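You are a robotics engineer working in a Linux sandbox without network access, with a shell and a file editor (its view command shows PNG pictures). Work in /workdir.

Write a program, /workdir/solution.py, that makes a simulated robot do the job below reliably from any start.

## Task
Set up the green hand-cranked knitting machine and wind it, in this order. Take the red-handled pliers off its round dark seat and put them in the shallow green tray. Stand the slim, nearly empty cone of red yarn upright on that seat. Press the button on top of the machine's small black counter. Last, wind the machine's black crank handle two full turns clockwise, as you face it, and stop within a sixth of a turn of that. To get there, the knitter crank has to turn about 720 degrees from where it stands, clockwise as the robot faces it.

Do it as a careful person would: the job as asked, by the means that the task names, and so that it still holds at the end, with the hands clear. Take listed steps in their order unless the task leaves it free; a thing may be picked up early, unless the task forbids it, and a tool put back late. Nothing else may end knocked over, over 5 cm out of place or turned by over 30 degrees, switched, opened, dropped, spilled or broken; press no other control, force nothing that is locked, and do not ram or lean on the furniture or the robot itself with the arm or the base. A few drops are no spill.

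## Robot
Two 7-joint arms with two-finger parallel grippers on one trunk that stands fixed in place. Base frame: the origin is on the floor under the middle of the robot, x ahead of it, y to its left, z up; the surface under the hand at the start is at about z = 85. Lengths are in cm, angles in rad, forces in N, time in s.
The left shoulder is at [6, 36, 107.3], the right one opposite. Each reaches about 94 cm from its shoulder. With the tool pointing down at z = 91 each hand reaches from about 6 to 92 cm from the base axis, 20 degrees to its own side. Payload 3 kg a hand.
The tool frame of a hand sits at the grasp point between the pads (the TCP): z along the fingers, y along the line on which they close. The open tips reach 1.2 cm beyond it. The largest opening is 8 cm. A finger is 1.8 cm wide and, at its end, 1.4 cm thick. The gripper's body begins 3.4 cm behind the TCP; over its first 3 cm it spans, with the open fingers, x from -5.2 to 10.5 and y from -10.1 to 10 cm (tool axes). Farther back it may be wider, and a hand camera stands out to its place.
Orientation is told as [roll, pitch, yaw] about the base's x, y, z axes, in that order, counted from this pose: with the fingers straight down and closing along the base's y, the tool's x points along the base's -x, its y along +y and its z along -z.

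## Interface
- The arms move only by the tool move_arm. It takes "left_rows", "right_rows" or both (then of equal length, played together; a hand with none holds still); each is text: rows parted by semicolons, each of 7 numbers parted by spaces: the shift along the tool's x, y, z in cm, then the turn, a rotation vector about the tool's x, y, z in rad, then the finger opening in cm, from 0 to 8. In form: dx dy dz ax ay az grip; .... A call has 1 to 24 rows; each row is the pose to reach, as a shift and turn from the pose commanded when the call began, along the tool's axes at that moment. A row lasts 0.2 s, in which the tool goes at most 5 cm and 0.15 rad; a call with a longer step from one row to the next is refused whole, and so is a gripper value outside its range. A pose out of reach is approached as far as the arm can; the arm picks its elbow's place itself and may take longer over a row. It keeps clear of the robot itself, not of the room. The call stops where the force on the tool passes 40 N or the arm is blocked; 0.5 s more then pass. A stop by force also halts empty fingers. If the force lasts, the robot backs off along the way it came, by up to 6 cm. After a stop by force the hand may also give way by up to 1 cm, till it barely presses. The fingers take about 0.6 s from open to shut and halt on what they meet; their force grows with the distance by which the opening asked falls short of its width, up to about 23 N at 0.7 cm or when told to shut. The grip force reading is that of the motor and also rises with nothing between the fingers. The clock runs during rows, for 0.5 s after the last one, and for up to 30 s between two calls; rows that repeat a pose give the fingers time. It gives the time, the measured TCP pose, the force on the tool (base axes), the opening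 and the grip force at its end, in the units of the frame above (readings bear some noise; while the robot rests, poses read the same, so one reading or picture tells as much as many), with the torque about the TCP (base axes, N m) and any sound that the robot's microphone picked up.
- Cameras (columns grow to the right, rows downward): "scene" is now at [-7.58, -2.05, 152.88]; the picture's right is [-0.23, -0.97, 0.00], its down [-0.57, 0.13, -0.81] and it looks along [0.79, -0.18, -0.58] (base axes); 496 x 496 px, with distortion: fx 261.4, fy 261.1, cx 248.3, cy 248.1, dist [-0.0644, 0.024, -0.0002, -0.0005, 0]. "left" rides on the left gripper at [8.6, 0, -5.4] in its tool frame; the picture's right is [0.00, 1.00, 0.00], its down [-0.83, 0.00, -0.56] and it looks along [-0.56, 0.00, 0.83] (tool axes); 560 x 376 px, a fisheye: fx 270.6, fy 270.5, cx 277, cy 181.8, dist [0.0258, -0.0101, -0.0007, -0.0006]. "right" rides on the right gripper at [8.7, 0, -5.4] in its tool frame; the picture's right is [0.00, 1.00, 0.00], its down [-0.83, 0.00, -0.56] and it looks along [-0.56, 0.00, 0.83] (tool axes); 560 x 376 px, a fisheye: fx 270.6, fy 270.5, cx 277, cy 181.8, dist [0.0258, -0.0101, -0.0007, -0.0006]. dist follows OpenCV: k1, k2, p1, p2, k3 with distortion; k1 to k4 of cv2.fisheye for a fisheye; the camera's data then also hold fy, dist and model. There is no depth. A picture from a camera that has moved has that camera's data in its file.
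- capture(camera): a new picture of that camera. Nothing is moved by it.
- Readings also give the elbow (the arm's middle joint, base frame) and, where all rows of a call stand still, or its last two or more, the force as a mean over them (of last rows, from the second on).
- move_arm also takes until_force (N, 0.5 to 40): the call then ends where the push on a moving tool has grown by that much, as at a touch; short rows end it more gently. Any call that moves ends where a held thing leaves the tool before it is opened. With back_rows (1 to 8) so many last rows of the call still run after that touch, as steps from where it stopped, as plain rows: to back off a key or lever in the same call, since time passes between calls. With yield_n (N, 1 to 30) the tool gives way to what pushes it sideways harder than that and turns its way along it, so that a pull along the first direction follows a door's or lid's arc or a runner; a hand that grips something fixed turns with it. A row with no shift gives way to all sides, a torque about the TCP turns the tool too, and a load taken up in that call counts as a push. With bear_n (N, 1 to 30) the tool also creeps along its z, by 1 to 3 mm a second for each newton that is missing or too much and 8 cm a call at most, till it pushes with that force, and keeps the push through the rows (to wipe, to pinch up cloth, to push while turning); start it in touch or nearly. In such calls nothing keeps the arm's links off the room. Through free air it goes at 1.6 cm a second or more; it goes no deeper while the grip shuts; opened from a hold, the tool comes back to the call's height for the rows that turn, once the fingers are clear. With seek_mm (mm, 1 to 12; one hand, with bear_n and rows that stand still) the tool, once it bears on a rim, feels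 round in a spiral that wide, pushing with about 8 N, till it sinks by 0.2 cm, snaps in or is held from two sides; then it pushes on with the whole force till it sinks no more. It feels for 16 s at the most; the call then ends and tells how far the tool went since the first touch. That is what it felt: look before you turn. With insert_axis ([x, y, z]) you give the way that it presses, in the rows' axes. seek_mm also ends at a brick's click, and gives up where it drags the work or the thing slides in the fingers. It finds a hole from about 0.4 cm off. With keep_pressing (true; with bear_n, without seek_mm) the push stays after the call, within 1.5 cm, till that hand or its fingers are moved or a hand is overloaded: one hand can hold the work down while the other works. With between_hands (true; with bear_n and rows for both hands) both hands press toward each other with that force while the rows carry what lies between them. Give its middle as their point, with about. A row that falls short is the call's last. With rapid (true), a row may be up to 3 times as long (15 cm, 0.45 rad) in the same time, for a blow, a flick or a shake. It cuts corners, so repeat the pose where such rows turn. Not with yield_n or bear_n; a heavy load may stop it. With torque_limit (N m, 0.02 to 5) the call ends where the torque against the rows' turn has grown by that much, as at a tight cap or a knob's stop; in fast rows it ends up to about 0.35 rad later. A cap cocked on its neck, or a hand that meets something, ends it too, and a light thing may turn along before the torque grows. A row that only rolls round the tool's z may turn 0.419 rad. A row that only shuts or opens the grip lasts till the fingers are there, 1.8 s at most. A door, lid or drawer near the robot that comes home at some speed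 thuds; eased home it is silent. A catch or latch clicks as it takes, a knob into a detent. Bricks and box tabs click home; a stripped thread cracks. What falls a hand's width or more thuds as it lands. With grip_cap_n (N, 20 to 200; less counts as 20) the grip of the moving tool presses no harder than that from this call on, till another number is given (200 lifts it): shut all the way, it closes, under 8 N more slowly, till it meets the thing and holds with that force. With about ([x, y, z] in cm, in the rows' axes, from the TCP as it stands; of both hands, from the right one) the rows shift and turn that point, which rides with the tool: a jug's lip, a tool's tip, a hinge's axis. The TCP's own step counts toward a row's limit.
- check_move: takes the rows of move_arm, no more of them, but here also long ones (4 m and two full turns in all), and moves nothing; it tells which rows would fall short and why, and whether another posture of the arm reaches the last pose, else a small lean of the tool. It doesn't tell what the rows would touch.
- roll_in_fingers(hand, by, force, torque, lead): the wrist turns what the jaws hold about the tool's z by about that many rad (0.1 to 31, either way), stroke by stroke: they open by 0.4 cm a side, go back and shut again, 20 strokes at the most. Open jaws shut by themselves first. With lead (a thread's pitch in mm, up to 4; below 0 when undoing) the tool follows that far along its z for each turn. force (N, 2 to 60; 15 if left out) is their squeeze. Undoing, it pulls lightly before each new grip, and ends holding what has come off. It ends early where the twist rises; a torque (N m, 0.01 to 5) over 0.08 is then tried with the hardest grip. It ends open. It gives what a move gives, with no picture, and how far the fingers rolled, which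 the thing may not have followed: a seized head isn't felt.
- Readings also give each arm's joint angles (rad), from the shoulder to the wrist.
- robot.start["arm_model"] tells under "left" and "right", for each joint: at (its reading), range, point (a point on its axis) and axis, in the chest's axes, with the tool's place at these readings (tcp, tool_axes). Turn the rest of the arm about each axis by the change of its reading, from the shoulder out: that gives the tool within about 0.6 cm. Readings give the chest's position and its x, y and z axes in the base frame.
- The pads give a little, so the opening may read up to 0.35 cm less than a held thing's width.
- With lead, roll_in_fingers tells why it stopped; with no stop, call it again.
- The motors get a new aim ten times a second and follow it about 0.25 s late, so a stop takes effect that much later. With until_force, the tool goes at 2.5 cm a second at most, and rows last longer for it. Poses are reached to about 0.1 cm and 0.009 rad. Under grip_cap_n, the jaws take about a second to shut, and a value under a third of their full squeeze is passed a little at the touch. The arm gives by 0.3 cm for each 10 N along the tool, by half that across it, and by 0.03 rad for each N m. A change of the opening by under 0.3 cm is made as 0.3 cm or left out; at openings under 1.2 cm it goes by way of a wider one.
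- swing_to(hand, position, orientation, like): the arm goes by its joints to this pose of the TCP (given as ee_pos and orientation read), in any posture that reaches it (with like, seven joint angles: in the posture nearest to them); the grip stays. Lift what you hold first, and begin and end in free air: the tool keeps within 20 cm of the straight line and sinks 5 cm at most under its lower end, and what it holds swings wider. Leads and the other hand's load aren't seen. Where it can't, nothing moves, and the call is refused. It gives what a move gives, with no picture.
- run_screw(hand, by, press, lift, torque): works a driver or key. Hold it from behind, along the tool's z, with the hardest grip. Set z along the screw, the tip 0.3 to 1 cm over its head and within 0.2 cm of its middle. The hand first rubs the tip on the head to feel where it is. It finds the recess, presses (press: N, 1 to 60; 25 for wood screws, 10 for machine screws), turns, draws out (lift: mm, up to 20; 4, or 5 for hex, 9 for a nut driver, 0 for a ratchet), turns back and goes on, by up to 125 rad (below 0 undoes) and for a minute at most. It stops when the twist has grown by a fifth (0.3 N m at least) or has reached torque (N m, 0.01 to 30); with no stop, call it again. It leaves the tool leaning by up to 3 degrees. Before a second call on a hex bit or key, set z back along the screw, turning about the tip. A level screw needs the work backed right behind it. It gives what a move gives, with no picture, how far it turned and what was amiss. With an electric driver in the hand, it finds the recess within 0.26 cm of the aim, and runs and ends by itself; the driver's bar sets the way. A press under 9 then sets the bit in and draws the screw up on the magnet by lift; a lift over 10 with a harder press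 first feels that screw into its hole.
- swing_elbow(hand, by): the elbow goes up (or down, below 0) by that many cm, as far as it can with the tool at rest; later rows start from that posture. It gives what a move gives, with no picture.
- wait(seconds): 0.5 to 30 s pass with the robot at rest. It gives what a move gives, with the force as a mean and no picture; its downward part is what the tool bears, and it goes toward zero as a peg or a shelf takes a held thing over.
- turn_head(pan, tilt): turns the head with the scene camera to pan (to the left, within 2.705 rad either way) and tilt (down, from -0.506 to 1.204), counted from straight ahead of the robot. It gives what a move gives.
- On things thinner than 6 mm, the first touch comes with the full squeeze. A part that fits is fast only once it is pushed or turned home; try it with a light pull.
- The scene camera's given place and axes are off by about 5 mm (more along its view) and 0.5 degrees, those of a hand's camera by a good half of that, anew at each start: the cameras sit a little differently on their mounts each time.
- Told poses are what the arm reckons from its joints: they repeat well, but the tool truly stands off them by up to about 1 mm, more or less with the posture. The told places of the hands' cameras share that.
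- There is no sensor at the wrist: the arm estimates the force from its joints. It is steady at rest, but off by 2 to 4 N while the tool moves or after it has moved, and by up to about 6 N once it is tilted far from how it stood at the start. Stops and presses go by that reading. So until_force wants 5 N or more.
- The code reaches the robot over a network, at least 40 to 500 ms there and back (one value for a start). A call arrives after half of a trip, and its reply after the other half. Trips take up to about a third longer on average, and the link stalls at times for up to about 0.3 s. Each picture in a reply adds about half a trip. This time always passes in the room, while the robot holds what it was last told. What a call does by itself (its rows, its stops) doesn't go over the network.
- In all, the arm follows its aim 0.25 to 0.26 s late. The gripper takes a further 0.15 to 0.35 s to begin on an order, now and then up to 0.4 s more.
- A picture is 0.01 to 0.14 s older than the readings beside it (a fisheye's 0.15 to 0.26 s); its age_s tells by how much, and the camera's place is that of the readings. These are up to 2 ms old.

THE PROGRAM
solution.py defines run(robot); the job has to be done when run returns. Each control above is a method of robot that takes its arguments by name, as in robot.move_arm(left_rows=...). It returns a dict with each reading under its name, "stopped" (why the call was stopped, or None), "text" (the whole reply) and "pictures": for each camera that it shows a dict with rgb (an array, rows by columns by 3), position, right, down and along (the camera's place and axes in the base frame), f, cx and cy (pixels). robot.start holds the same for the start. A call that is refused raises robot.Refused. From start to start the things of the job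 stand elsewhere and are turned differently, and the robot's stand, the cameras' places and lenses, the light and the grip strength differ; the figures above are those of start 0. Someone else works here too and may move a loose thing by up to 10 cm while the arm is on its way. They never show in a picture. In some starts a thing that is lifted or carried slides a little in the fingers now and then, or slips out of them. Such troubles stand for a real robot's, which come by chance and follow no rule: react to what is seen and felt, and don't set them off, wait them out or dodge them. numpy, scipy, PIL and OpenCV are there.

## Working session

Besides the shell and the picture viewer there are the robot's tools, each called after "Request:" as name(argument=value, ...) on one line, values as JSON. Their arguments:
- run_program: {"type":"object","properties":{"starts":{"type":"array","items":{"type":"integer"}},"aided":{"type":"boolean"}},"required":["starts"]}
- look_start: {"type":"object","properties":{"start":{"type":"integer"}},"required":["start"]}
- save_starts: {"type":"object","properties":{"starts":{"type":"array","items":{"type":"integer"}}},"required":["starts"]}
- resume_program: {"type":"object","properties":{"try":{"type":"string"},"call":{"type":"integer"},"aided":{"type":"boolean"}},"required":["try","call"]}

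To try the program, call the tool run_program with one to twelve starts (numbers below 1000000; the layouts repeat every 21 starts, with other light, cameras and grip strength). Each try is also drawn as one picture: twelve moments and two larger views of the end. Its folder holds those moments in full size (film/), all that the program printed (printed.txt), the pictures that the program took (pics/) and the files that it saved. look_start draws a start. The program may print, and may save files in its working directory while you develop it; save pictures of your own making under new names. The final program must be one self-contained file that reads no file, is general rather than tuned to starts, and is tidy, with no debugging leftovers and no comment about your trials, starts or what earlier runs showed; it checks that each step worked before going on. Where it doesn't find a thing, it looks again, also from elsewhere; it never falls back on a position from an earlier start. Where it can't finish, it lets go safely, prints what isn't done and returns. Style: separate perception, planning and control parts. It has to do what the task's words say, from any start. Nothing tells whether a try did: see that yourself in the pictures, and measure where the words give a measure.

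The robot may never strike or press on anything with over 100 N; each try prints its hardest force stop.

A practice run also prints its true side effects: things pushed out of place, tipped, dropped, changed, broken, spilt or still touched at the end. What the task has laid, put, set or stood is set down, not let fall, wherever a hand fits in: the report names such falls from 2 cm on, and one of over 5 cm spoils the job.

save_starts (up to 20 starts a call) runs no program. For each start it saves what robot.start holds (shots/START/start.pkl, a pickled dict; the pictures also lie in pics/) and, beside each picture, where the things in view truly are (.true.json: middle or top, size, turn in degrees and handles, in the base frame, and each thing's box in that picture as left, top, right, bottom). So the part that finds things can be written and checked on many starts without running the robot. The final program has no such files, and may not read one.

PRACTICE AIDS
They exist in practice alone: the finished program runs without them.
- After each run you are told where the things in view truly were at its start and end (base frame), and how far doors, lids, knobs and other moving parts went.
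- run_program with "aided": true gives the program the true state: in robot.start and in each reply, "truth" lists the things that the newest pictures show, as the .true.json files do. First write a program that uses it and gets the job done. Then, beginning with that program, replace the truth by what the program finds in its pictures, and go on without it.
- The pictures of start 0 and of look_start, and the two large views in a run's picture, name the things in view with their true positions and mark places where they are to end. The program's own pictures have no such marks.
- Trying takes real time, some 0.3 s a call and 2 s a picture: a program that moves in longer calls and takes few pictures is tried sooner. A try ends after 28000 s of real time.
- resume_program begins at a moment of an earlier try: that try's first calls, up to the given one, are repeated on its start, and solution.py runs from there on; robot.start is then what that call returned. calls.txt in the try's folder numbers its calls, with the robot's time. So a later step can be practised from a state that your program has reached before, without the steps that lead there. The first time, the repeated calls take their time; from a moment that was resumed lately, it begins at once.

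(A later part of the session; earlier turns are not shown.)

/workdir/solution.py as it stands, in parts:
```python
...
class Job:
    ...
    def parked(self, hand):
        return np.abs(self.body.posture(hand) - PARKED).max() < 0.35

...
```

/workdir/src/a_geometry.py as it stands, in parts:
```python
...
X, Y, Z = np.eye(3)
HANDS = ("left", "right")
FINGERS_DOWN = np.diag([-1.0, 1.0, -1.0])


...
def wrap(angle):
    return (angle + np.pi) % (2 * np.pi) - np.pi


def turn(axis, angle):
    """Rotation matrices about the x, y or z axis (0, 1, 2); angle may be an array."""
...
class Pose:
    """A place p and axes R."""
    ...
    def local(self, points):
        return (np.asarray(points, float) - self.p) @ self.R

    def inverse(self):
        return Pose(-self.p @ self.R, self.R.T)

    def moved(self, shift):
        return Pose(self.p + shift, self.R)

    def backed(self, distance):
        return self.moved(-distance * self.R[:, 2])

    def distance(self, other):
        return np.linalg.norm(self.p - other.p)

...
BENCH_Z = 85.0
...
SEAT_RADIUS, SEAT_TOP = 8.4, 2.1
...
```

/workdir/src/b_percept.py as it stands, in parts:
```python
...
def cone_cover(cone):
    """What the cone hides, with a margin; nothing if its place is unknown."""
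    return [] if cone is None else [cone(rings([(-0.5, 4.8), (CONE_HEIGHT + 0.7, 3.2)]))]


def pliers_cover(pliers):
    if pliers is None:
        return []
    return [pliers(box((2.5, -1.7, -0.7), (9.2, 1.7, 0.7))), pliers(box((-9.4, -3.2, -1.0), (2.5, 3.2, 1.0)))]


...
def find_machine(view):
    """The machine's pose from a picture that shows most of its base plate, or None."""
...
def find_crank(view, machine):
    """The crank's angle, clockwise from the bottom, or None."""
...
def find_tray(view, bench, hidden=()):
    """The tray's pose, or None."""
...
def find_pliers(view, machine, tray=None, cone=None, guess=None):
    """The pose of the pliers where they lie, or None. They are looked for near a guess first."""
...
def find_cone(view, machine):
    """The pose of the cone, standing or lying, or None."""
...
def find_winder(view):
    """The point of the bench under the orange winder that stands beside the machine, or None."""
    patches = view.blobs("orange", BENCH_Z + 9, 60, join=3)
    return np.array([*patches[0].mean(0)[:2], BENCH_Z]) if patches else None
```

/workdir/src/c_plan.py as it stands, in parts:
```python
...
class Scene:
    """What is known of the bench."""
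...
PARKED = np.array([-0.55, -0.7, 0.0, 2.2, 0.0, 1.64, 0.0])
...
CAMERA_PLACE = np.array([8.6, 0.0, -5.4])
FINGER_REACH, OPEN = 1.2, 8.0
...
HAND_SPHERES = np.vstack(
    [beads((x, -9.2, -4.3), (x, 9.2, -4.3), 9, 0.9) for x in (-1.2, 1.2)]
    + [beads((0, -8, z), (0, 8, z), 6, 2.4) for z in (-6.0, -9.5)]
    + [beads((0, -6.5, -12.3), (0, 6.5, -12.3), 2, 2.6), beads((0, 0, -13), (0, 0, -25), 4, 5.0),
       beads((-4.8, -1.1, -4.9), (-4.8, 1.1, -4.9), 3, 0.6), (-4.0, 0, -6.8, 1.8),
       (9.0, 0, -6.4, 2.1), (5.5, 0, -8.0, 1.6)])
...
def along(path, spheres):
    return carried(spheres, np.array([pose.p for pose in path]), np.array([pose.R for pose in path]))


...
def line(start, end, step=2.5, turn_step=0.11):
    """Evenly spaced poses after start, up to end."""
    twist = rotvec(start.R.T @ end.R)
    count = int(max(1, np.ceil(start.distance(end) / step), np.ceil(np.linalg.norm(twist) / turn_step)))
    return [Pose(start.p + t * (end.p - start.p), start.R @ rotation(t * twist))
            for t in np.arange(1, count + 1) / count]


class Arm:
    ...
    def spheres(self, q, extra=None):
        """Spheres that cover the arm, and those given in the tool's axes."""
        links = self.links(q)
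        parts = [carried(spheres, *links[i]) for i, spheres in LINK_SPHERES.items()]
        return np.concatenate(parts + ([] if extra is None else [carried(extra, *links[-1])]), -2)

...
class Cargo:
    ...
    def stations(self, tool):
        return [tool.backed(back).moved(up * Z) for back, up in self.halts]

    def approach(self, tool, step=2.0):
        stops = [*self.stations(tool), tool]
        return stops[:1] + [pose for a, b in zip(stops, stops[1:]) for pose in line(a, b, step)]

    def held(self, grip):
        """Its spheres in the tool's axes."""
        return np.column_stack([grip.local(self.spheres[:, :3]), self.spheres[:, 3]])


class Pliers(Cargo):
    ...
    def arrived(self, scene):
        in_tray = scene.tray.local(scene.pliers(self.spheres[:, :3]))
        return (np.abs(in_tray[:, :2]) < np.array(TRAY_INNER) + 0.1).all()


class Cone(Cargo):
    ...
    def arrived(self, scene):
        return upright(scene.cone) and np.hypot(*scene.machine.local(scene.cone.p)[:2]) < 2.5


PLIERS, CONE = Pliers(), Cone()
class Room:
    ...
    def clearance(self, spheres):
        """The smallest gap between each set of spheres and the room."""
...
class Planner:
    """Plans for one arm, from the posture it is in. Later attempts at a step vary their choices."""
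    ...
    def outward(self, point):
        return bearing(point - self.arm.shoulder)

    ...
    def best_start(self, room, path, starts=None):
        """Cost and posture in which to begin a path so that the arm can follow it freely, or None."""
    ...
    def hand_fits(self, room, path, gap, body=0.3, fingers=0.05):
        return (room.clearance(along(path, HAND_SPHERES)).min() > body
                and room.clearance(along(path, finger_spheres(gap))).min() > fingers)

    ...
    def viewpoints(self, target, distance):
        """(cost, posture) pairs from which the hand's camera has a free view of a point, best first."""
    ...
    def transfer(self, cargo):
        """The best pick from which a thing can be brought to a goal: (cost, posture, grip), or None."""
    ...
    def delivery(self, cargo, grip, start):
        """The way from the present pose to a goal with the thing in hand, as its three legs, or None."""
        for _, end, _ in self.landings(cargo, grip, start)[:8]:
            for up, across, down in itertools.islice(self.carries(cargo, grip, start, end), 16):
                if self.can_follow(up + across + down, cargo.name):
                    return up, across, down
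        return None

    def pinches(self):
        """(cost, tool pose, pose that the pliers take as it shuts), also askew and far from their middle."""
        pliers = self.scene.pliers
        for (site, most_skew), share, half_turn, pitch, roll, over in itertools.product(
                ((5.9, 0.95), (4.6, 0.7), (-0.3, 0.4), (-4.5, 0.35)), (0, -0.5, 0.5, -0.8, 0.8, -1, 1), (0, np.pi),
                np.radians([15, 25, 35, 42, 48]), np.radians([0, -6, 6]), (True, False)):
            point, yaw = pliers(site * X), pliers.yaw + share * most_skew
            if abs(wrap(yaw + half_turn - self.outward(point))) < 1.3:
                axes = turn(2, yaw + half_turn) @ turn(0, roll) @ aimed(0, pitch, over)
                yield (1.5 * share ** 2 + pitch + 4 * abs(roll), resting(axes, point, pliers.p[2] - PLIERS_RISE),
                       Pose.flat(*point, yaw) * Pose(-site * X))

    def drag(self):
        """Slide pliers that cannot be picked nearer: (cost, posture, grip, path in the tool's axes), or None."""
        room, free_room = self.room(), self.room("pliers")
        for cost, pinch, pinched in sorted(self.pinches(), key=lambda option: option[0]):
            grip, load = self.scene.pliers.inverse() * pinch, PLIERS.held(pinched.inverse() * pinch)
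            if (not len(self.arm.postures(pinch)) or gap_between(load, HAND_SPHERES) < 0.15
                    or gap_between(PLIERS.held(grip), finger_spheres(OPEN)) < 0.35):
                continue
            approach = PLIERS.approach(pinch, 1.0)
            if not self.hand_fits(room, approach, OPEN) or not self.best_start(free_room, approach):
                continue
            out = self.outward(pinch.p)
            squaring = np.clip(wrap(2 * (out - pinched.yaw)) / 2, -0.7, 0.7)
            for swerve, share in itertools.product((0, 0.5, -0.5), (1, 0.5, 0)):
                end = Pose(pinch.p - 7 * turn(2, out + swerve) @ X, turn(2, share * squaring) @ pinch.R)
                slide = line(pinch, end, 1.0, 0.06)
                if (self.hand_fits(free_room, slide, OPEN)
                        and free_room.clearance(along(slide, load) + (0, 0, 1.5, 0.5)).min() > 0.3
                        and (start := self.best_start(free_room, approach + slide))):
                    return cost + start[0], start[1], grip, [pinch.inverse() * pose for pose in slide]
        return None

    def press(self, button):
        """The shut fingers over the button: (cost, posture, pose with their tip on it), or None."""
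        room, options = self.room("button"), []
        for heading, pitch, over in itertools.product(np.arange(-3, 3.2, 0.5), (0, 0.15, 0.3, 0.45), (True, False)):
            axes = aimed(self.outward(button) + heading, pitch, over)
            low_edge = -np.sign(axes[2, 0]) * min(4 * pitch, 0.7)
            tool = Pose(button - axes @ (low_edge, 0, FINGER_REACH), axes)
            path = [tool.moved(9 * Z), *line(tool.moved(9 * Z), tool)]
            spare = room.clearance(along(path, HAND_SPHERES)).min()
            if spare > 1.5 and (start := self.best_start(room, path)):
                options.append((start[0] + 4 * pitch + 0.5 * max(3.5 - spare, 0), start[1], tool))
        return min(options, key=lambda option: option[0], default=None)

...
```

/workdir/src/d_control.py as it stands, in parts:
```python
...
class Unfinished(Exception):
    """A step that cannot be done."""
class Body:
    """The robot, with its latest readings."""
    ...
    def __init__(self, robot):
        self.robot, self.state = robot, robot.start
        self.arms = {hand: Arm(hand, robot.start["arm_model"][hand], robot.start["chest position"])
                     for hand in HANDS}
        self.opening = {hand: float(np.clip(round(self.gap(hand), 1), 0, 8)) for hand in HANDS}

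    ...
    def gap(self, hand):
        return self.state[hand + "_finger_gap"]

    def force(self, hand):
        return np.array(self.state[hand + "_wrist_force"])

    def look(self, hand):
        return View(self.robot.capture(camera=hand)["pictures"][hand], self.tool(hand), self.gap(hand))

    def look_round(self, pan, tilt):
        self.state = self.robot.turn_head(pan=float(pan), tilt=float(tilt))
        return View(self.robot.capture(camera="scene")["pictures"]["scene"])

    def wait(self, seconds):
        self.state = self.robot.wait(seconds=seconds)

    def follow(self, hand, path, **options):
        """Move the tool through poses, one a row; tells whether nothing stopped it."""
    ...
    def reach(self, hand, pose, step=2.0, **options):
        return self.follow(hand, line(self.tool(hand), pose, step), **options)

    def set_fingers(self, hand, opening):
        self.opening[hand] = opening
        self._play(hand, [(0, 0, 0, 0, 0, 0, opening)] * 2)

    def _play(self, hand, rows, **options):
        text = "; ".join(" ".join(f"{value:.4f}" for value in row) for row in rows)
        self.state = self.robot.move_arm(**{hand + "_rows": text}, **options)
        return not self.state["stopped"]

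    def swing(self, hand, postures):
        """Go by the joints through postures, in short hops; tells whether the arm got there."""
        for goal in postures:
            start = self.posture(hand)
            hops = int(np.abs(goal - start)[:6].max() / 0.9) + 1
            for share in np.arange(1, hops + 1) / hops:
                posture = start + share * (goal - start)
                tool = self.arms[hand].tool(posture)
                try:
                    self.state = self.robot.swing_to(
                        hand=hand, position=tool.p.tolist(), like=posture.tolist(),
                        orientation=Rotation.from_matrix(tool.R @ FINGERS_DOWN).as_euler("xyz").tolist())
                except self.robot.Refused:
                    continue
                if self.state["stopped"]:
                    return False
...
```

```bash
cd /workdir && python - <<'E'
s=open('src/c_plan.py').read()
s=s.replace("((5.9, 0.95), (4.6, 0.7), (-0.3, 0.4), (-4.5, 0.35))","((5.9, 0.95), (4.6, 0.7), (-0.3, 0.4), (-4.5, 0.35), (-6.5, 0.38))")
s=s.replace("np.radians([15, 25, 35, 42, 48]), np.radians([0, -6, 6])","np.radians([15, 25, 35, 42, 47, 51]), np.radians([0, -3, 3, -6, 6])")
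old=s[s.index('            out = self.outward(pinch.p)\n'):s.index('    def press(')]
new='''            for end in self.drag_ends(pinch, pinched):
                slide = line(pinch, end, 1.0, 0.06)
                if (self.hand_fits(free_room, slide, OPEN)
                        and free_room.clearance(along(slide, load) + (0, 0, 1.5, 0.5)).min() > 0.3
                        and (start := self.best_start(free_room, approach + slide))):
                    return cost + start[0], start[1], grip, [pinch.inverse() * pose for pose in slide]
        return None

    def drag_ends(self, pinch, pinched):
        """Tool poses that bring pinched pliers nearer and more in line with the arm, best first."""
        out, ends = self.outward(pinch.p), []
        squaring = np.clip(wrap(2 * (out - pinched.yaw)) / 2, -0.7, 0.7)
        for pull, swerve, share in itertools.product((7, 4), (0, 0.5, -0.5), (1, 0.5, 0)):
            end = Pose(pinch.p - pull * turn(2, out + swerve) @ X, turn(2, share * squaring) @ pinch.R)
            off_seat = np.hypot(*self.scene.machine.local((end * pinch.inverse() * pinched)(X))[:2]) - SEAT_RADIUS
            astride_its_edge = max(2.5 - abs(off_seat), 0)
            ends.append((abs(swerve) - 0.3 * pull - 3 * share * abs(squaring) + astride_its_edge, end))
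        return [end for _, end in sorted(ends, key=lambda option: option[0])]

'''
s=s.replace(old,new)
open('src/c_plan.py','w').write(s)
E
python dev/pl2.py 1 3 16 18 18 20
```

```text
1: DRAG l 3.0 x5.9 tilt 35 hd 11 side 3 -> [-1.61 -1.65] 159 (1.5s) | PICK l 5.9 tilt 30 hd -21 side 0 (0.5s)
1: DRAG l 3.1 x5.9 tilt 35 hd 16 side 0 -> [-1.1   2.93] -164 (1.4s) | PICK l 5.7 tilt 30 hd 16 side 0 (0.4s)
1: DRAG l 2.8 x5.9 tilt 35 hd 13 side 0 -> [-1.69  2.44] -167 (1.5s) | PICK l 5.7 tilt 30 hd 13 side 0 (0.6s)
1: DRAG l 3.3 x5.9 tilt 26 hd 2 side 6 -> [-2.07 -2.14] 159 (1.5s) | PICK l 5.9 tilt 30 hd -21 side 0 (0.5s)
3: DRAG l 5.6 x5.9 tilt 47 hd -41 side -6 -> [-1.68  4.01] 153 (1.4s) | PICK l 6.5 tilt 30 hd -27 side 0 (0.4s)
3: DRAG l 5.8 x5.9 tilt 47 hd -42 side -6 -> [-1.35  3.51] 153 (1.4s) | PICK l 6.5 tilt 30 hd -27 side 0 (0.4s)
3: DRAG l 5.1 x5.9 tilt 47 hd -44 side -3 -> [-2.06  3.74] 153 (1.4s) | PICK l 6.3 tilt 30 hd -27 side 0 (0.4s)
3: DRAG l 5.3 x5.9 tilt 47 hd -41 side -6 -> [-1.67  3.22] 153 (1.4s) | PICK l 6.5 tilt 30 hd -27 side 0 (0.4s)
16: DRAG l 2.7 x5.9 tilt 25 hd -62 side 0 -> [-2.17  3.61] 157 (1.5s) | PICK l 5.4 tilt 24 hd -23 side 0 (1.2s)
16: DRAG l 3.0 x5.9 tilt 25 hd -61 side 0 -> [-2.19  3.27] 157 (1.7s) | PICK l 5.4 tilt 24 hd -23 side 0 (1.2s)
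16: DRAG l 3.8 x5.9 tilt 35 hd -63 side 0 -> [-2.02  4.82] 137 (1.3s) | PICK l 5.9 tilt 24 hd -43 side 0 (0.9s)
16: DRAG l 3.8 x5.9 tilt 35 hd -62 side 0 -> [-1.51  5.2 ] 137 (1.9s) | PICK l 5.8 tilt 24 hd -43 side 0 (0.8s)
18: DRAG l 5.6 x-6.5 tilt 51 hd -76 side -3 -> [1.59 5.  ] -38 (1.8s) | PICK l 6.4 tilt 30 hd -38 side 0 (0.7s)
18: DRAG l 5.6 x-6.5 tilt 51 hd -76 side -3 -> [1.3  6.61] -38 (1.7s) | PICK l 6.1 tilt 30 hd -38 side 0 (0.8s)
18: DRAG l 4.9 x-6.5 tilt 42 hd -72 side -6 -> [1.84 6.35] -59 (1.8s) | PICK l 6.1 tilt 36 hd -59 side 0 (0.5s)
18: DRAG l 5.6 x-6.5 tilt 47 hd -76 side -3 -> [3.96 3.59] -39 (1.7s) | PICK l 8.9 tilt 31 hd -25 side -8 (0.9s)
18: DRAG l 6.5 x-6.5 tilt 47 hd -73 side -3 -> [4.24 8.75] -35 (1.8s) | PICK l 6.2 tilt 30 hd -35 side 0 (0.6s)
18: DRAG l 5.6 x-6.5 tilt 47 hd -73 side -6 -> [2.01 5.11] -38 (1.7s) | PICK l 6.2 tilt 30 hd -38 side 0 (0.7s)
18: DRAG l 6.2 x-6.5 tilt 47 hd -74 side -6 -> [1.74 5.72] -40 (1.7s) | PICK l 6.2 tilt 30 hd -40 side 0 (0.8s)
18: DRAG l 4.8 x-6.5 tilt 42 hd -69 side -6 -> [-1.26  3.4 ] -76 (1.9s) | PICK l 5.2 tilt 36 hd -76 side 0 (0.5s)
20: DRAG l 4.2 x5.9 tilt 35 hd -63 side -6 -> [-6.41  3.95] -52 (1.7s) | PICK l 3.4 tilt 6 hd -52 side 0 (0.9s)
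20: DRAG l 4.2 x5.9 tilt 35 hd -67 side -3 -> [-6.63  3.46] -51 (1.9s) | PICK l 3.4 tilt 6 hd -51 side 0 (0.9s)
20: DRAG l 3.6 x5.9 tilt 35 hd -68 side -3 -> [-9.44  4.45] -72 (1.8s) | PICK l 3.2 tilt 0 hd 0 side 0 (1.2s)
20: DRAG l 3.7 x5.9 tilt 35 hd -67 side -3 -> [-9.7   4.71] -71 (1.7s) | PICK l 3.2 tilt 0 hd 0 side 0 (1.1s)
```

```bash
cd /workdir && python - <<'E'
s=open('src/d_control.py').read()
s=s.replace('''    def wait(self, seconds):
        self.state = self.robot.wait(seconds=seconds)

''','')
s=s.replace('''    def set_fingers(self, hand, opening):
        self.opening[hand] = opening
        self._play(hand, [(0, 0, 0, 0, 0, 0, opening)] * 2)
''','''    def set_fingers(self, hand, opening):
        if opening != self.opening[hand]:
            self.opening[hand] = opening
            self._play(hand, [(0, 0, 0, 0, 0, 0, opening)] * 2)

    def lower(self, hand, pose):
        """Bring what the hand holds down to a pose or a little beyond, till it rests on something."""
        self.reach(hand, pose.moved(0.8 * Z), 1.0, until_force=7)
        lowest, height = pose.moved(-1.5 * Z), np.inf
        while lowest.p[2] + 0.2 < self.tool(hand).p[2] < height - 0.15:
            height = self.tool(hand).p[2]
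            self.reach(hand, lowest, 0.2, until_force=5)

    def push_down(self, hand, depth, most_force):
        """Press down in small steps, to the stop after a click; tells whether there was a click."""
        rest, clicked = self.force(hand), False
        step = (*self.tool(hand).R.T @ (-0.2 * Z), 0, 0, 0, self.opening[hand])
        for _ in range(round(depth / 0.2)):
            self._play(hand, [step])
            clicked |= "click" in str(self.state.get("heard"))
            if self.force(hand)[2] - rest[2] > (10 if clicked else most_force):
                break
        return clicked
''')
s=s.replace('''        self.opening = {hand: float(np.clip(round(self.gap(hand), 1), 0, 8)) for hand in HANDS}''','''        self.opening = {hand: float(np.clip(round(self.gap(hand), 1), 0, OPEN)) for hand in HANDS}''')
s+='''

class Mover:
    """Takes the arms from place to place; while one works, the other is parked."""

    def __init__(self, body, scene):
        self.body, self.scene = body, scene

    def planner(self, hand, attempt=0):
        other_arm = self.body.arms[OTHER[hand]].spheres(PARKED, HAND_SPHERES)
        return Planner(self.body.arms[hand], self.body.posture(hand), self.scene, other_arm, attempt)

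    def best_plan(self, plan_with, attempt):
        """The cheaper of the two arms' plans as (hand, *plan), without its cost; or None."""
        plans = [(plan[0], hand, *plan[1:]) for hand in HANDS if (plan := plan_with(self.planner(hand, attempt)))]
        return min(plans, key=lambda plan: plan[0])[1:] if plans else None

    def fold_arms(self):
        """Park both arms before anything is known of the bench: first inward, then aside."""
        for hand in HANDS:
            folded = self.body.posture(hand)
            folded[1::2] = PARKED[1::2]
            self.body.swing(hand, [folded, PARKED])

    def park(self, hand):
        return np.abs(self.body.posture(hand) - PARKED).max() < 0.35 or self.travel(hand, PARKED)

    def go(self, hand, posture):
        return self.park(OTHER[hand]) and self.travel(hand, posture)

    def travel(self, hand, posture, load=None, without=()):
        for attempt in range(3):
            stops = self.planner(hand, attempt).swing(posture, self.body.opening[hand], load, without)
            if stops and self.body.swing(hand, stops):
                return True
            self.rise(hand, 6)
        return False

    def rise(self, hand, height):
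        """Lift the hand, straight up or up and back, whichever is freer."""
        tool, room = self.body.tool(hand), self.planner(hand).room()
        ways = [line(tool, tool.backed(back).moved(height * Z)) for back in (0, height / 2)]
        self.body.follow(hand, max(ways, key=lambda way: min(room.clearance(along(way, HAND_SPHERES)).min(), 1.0)))
'''
open('src/d_control.py','w').write(s)
s=open('src/a_geometry.py').read()
s=s.replace('''HANDS = ("left", "right")
''','''HANDS = ("left", "right")
OTHER = {"left": "right", "right": "left"}
''')
open('src/a_geometry.py','w').write(s)
E
cat > src/e_job.py <<'E'
# =============================================================================
# The job
# =============================================================================

class Lookout:
    """Keeps the scene up to date, and moves head and hands to where they can see."""
    HEAD_AIMS = ((0.0, 0.72), (0.5, 0.72), (-0.5, 0.72), (0.0, 0.5), (0.0, 0.95))
    # Places in the machine's axes from which the hands' cameras cover the bench.
    SEARCH_SPOTS = ((-5, 0, 2), (-32, 22, 0), (-32, -8, 0), (-32, -38, 0), (0, 24, 0))

    def __init__(self, body, mover, scene):
        self.body, self.mover, self.scene = body, mover, scene

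    def spot(self, name, view, held=None):
        """Look for the tray, cone or pliers in a picture; note its pose and tell whether it was seen."""
        scene = self.scene
        if name == "tray":
            pose = find_tray(view, BENCH_Z, cone_cover(scene.cone) + pliers_cover(held or scene.pliers))
        elif name == "cone":
            pose = find_cone(view, scene.machine)
        else:
            pose = find_pliers(view, scene.machine, scene.tray, scene.cone, scene.pliers)
        if pose:
            setattr(scene, name, pose)
        return pose is not None

    def overviews(self):
        for pan, tilt in self.HEAD_AIMS:
            yield self.body.look_round(pan, tilt)

    def close_views(self, point, count=3, distance=28):
        """Pictures of a point by the hands' cameras, each from another place."""
        options = [(cost, hand, posture) for hand in HANDS
                   for cost, posture in self.mover.planner(hand).viewpoints(point, distance)]
        visited = []
        for _, hand, posture in sorted(options, key=lambda option: option[0]):
            eye = self.body.arms[hand].tool(posture)(CAMERA_PLACE)
            if len(visited) < count and all(np.linalg.norm(eye - place) > 8 for place in visited):
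                visited.append(eye)
                if self.mover.go(hand, posture):
                    yield self.body.look(hand)

    def survey(self):
        """Find everything that the job needs, first from the head, then the machine from close by."""
        scene = self.scene
        for view in self.overviews():
            scene.machine = scene.machine or find_machine(view)
            if scene.winder is None:
                scene.winder = find_winder(view)
            if scene.machine and all([getattr(scene, name) or self.spot(name, view) for name in ("cone", "tray")]):
                scene.crank = find_crank(view, scene.machine) or 0.0
                if scene.winder is not None:
                    break
        if scene.machine is None:
            raise Unfinished("the knitting machine is not to be seen")
        for view in self.close_views(scene.machine((-3, -3, 2)), 4):
            if self.refine_machine(view):
                self.spot("pliers", view)
                break
        else:
            raise Unfinished("the machine's seat cannot be made out from close by")
        for name in ("pliers", "cone", "tray"):
            if getattr(scene, name) is None:
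                self.search(name)

    def refine_machine(self, view):
        scene = self.scene
        machine = refine_machine(view, scene.machine, cone_cover(scene.cone) + pliers_cover(scene.pliers))
        scene.machine = machine or scene.machine
        return machine is not None

    def inspect(self, name, point, count=2, distance=28):
        return any(self.spot(name, view) for view in self.close_views(point, count, distance))

    def search(self, name):
        """Find a thing: where it was last, then from the head, then all over the bench."""
        last = getattr(self.scene, name)
        if last and self.inspect(name, last.p + 2 * Z):
            return
        if all([self.mover.park(hand) for hand in HANDS]):
            for view in self.overviews():
                if self.spot(name, view) and self.inspect(name, getattr(self.scene, name).p + 2 * Z):
                    return
        if not any(self.inspect(name, self.scene.machine(spot), 1, 36) for spot in self.SEARCH_SPOTS):
            raise Unfinished(f"the {name} cannot be found")

    def crank_angle(self, hand, near):
        """The crank's angle, in the turn that is nearest to a given one."""
        machine = self.scene.machine
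        angle = find_crank(self.body.look(hand), machine)
        return None if angle is None else near + wrap(angle - near)


class Job:
    ATTEMPTS = 8

    def __init__(self, robot):
        self.scene, self.body = Scene(), Body(robot)
        self.mover = Mover(self.body, self.scene)
        self.lookout = Lookout(self.body, self.mover, self.scene)

    # ---- carrying

    def bring(self, cargo):
        """Put a thing in its place, and see that it is there."""
        for attempt in range(self.ATTEMPTS):
            if plan := self.mover.best_plan(lambda planner: planner.transfer(cargo), attempt):
                hand, posture, grip = plan
                if self.grasp(hand, cargo, posture, grip) and self.holds(hand, cargo):
                    self.carry(hand, cargo, grip)
            elif cargo is PLIERS and (plan := self.mover.best_plan(Planner.drag, attempt)):
                hand, posture, grip, slide = plan
                if self.grasp(hand, cargo, posture, grip):
                    self.body.follow(hand, [self.body.tool(hand) * pose for pose in slide])
            else:
                hand = None
            if hand:
                self.let_go(hand, cargo)
            if not (hand and self.lookout.spot(cargo.name, self.body.look(hand))):
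                self.lookout.search(cargo.name)
            if cargo.arrived(self.scene):
                return
        raise Unfinished(f"the {cargo.name} could not be put in place")

    def grasp(self, hand, cargo, posture, grip):
        """Come at a thing in stages, looking at each, and shut the fingers; False if it is not as planned."""
        body = self.body
        body.set_fingers(hand, OPEN)
        if not self.mover.go(hand, posture):
            return False
        tool = getattr(self.scene, cargo.name) * grip
        for stage in range(len(cargo.halts)):
            body.reach(hand, cargo.stations(tool)[stage])
            if not self.lookout.spot(cargo.name, body.look(hand)):
                return False
            expected, tool = tool, getattr(self.scene, cargo.name) * grip
            if tool.distance(expected) > 2.0 or tool.angle(expected) > 0.2:
                return False
        body.reach(hand, tool, 0.5, until_force=7)
        if body.tool(hand).distance(tool) > 0.6:
            return False
        body.set_fingers(hand, 0.0)
        return body.gap(hand) > 1.0

    def holds(self, hand, cargo):
        return cargo.widths[0] < self.body.gap(hand) < cargo.widths[1]

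    def carry(self, hand, cargo, grip):
        """Take what the hand holds to its place and set it down; gives up where it slips out."""
        body, checked = self.body, False
        for attempt in range(5):
            planner, start = self.mover.planner(hand, attempt), body.tool(hand)
            legs = planner.delivery(cargo, grip, start)
            if legs is None:
                if not self.hoist(hand, cargo, grip, planner):
                    return
                continue
            up, across, down = legs
            if not (body.follow(hand, up) and body.follow(hand, across) and self.holds(hand, cargo)):
                return
            end = down[-1]
            if checked and np.hypot(*(end.p - start.p)[:2]) < 3:
                body.lower(hand, end)
                if cargo is CONE or body.tool(hand).p[2] < end.p[2] + 1.5:
                    return
                checked = False
                continue
            view = body.look(hand)
            checked = cargo is CONE or self.lookout.spot("tray", view, body.tool(hand) * grip.inverse())

    def hoist(self, hand, cargo, grip, planner):
        landings = planner.landings(cargo, grip, self.body.tool(hand))
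        if not landings:
            return False
        self.mover.rise(hand, 10)
        return self.mover.travel(hand, landings[0][2], cargo.held(grip), (cargo.name,)) and self.holds(hand, cargo)

    def let_go(self, hand, cargo):
        body = self.body
        tool = body.tool(hand)
        if body.opening[hand] < OPEN:
            body.set_fingers(hand, cargo.release)
        body.follow(hand, cargo.approach(tool)[-2::-1])
        body.set_fingers(hand, OPEN)
E
echo
```

```text
(no output)
```

```bash
cd /workdir && ls . src dev old runs && wc -l src/* && cat build.sh && cat src/a_geometry.py
```

```text
.:
build.sh
dev
old
pics
runs
shots
solution.py
src
start0

dev:
c1.png
c2.png
cam.py
col.py
crop.py
ctl.py
dbg.py
dims.py
e1.py
e2.py
e3.py
ev1.py
ev2.py
g1.py
g2.py
kin.py
kin0.py
lib.py
m_left_0.png
m_left_1.png
m_left_2.png
m_right_0.png
m_right_1.png
m_right_2.png
m_scene_0.png
m_scene_1.png
m_scene_2.png
mont.py
ortho.py
ov1.py
pl1.py
pl2.py
t1.py
t2.py
t3.py
t4.py
t5.py
tab2.py
tile.py

old:
e_job.py

runs:
003_start0
004_start11
005_start3
006_start17
007_start17

src:
a_geometry.py
b_percept.py
c_plan.py
d_control.py
e_job.py
  177 src/a_geometry.py
  362 src/b_percept.py
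  590 src/c_plan.py
  146 src/d_control.py
  184 src/e_job.py
 1459 total
#!/bin/bash
cd /workdir
python - "$@" <<'P'
import glob,sys
parts=[open(f).read().strip('\n') for f in sorted(glob.glob('src/*.py'))+sys.argv[1:]]
open('solution.py','w').write('\n\n\n'.join(parts)+'\n')
P
python -c "import ast;ast.parse(open('solution.py').read())" && wc -l solution.py
"""Set up the hand-cranked knitting machine and wind it.

Pliers from the seat into the tray, the yarn cone onto the seat, the counter's
button pressed, the crank wound two turns clockwise.

Parts: geometry and shapes, perception, planning, control, and the job itself.
Lengths are in cm, angles in rad, forces in N; places are in the base frame.
"""
import itertools
from dataclasses import dataclass

import cv2
import numpy as np
from scipy.spatial.distance import cdist
from scipy.spatial.transform import Rotation

# =============================================================================
# Geometry and shapes
# =============================================================================

X, Y, Z = np.eye(3)
HANDS = ("left", "right")
OTHER = {"left": "right", "right": "left"}
FINGERS_DOWN = np.diag([-1.0, 1.0, -1.0])


def unit(v):
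    v = np.asarray(v, float)
    return v / np.maximum(np.linalg.norm(v, axis=-1, keepdims=True), 1e-9)


def wrap(angle):
    return (angle + np.pi) % (2 * np.pi) - np.pi


def turn(axis, angle):
    """Rotation matrices about the x, y or z axis (0, 1, 2); angle may be an array."""
    angle = np.asarray(angle, float)
    i, j = (axis + 1) % 3, (axis + 2) % 3
    m = np.zeros(angle.shape + (3, 3))
    m[..., axis, axis] = 1
    m[..., i, i] = m[..., j, j] = np.cos(angle)
    m[..., j, i] = np.sin(angle)
    m[..., i, j] = -m[..., j, i]
    return m


def rotvec(matrix):
    return Rotation.from_matrix(matrix).as_rotvec()


def rotation(vector):
    return Rotation.from_rotvec(vector).as_matrix()


def axes_from(z, x):
    """The frame with this z axis whose x axis is nearest to x."""
    z = unit(z)
    x = unit(x - z * np.dot(z, x))
    return np.column_stack([x, np.cross(z, x), z])


def bearing(v):
    return np.arctan2(v[1], v[0])


class Pose:
    """A place p and axes R."""

    def __init__(self, p=(0, 0, 0), R=np.eye(3)):
        self.p, self.R = np.array(p, float), R

    @classmethod
    def flat(cls, x, y, z, yaw):
        return cls((x, y, z), turn(2, yaw))

    def __call__(self, points):
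        return np.asarray(points, float) @ self.R.T + self.p

    def __mul__(self, other):
        return Pose(self(other.p), self.R @ other.R)

    def local(self, points):
        return (np.asarray(points, float) - self.p) @ self.R

    def inverse(self):
        return Pose(-self.p @ self.R, self.R.T)

    def moved(self, shift):
        return Pose(self.p + shift, self.R)

    def backed(self, distance):
        return self.moved(-distance * self.R[:, 2])

    def distance(self, other):
        return np.linalg.norm(self.p - other.p)

    def angle(self, other):
        return np.linalg.norm(rotvec(self.R.T @ other.R))

    @property
    def yaw(self):
        return bearing(self.R[:, 0])


def box(low, high):
    return np.array(list(itertools.product(*zip(low, high))), float)


def rings(profile, centre=(0, 0), count=24):
    """Points of a body of revolution about z, from (height, radius) pairs."""
    a = np.linspace(0, 2 * np.pi, count, endpoint=False)
    return np.vstack([np.column_stack([centre[0] + r * np.cos(a), centre[1] + r * np.sin(a),
                                       np.full(count, z)]) for z, r in profile])


def beads(start, end, count, radius):
    """Spheres (x, y, z, radius) along a line."""
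    return np.column_stack([np.linspace(start, end, count), np.full(count, radius)])


BENCH_Z = 85.0

# The machine, from the point of the bench under the seat's middle: x to its back, y to its left.
PLATE = ((-14.7, -44.7, 0.0), (15.8, 10.7, 1.5))
SEAT_RADIUS, SEAT_TOP = 8.4, 2.1
COUNTER = ((-14.0, -16.85, 1.5), (-10.0, -10.15, 5.8))
BUTTON = np.array([-12.0, -13.5, 7.1])
BUTTON_TRAVEL = 0.4
HEAD_AXIS = (1.0, -27.0)
HEAD_DRUMS = ((0.0, 20.0, 12.0), (19.0, 24.0, 12.0), (24.0, 36.0, 9.5))  # low, high, radius
GEARBOX = ((-17.0, -31.5, 13.0), (-6.0, -22.5, 23.5))
MAST = ((14.0, -14.0, 0.0), (14.0, -14.0, 51.0), (0.0, 0.0, 51.0))
CRANK_AXIS = (-27.0, 18.5)  # y, z
CRANK_RADIUS = 7.0
HANDLE_END, HANDLE_ROOT, HANDLE_RADIUS = -23.0, -16.2, 1.05

# The tray, from the middle of its underside, x along its long side.
TRAY_OUTER, TRAY_INNER, TRAY_FLOOR, TRAY_RIM = (10.65, 7.65), (9.5, 6.5), 0.4, 3.5

# The cone, from the middle of its foot: (height, radius).
CONE_YARN = ((0.7, 3.3), (2.2, 3.65), (14.8, 2.6), (15.8, 1.9))
CONE_TUBE = ((15.9, 1.85), (17.4, 1.75))
CONE_HEIGHT = 17.4

# The pliers, from their middle, x toward the jaws: (x, y, radius) along one handle.
PLIERS_HANDLE = ((0.9, 1.5, 0.8), (-4.0, 2.05, 0.73), (-8.0, 2.05, 0.66))
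PLIERS_HEAD = ((3.2, 1.2), (7.0, 1.2), (8.65, 0.65))  # x, half width
PLIERS_RISE = 0.8  # of their middle over what they lie on


def handle_point(angle, x):
    """A point of the crank handle's axis; the angle runs clockwise from the bottom."""
    return np.array([x, CRANK_AXIS[0] + CRANK_RADIUS * np.sin(angle),
                     CRANK_AXIS[1] - CRANK_RADIUS * np.cos(angle)])


def cone_radius(height):
    return np.interp(height, *zip(*(CONE_YARN + CONE_TUBE)))


def upright(cone):
    return cone.R[2, 2] > np.cos(0.25)


def surface_under(point, machine, tray=None):
    """Height of the seat, plate, tray floor or bench at a place."""
    x, y, _ = machine.local(point)
    if np.hypot(x, y) < SEAT_RADIUS:
        return machine.p[2] + SEAT_TOP
    if PLATE[0][0] < x < PLATE[1][0] and PLATE[0][1] < y < PLATE[1][1]:
        return machine.p[2] + PLATE[1][2]
    if tray is not None and (np.abs(tray.local(point)[:2]) < TRAY_INNER).all():
        return tray.p[2] + TRAY_FLOOR
    return machine.p[2]
```

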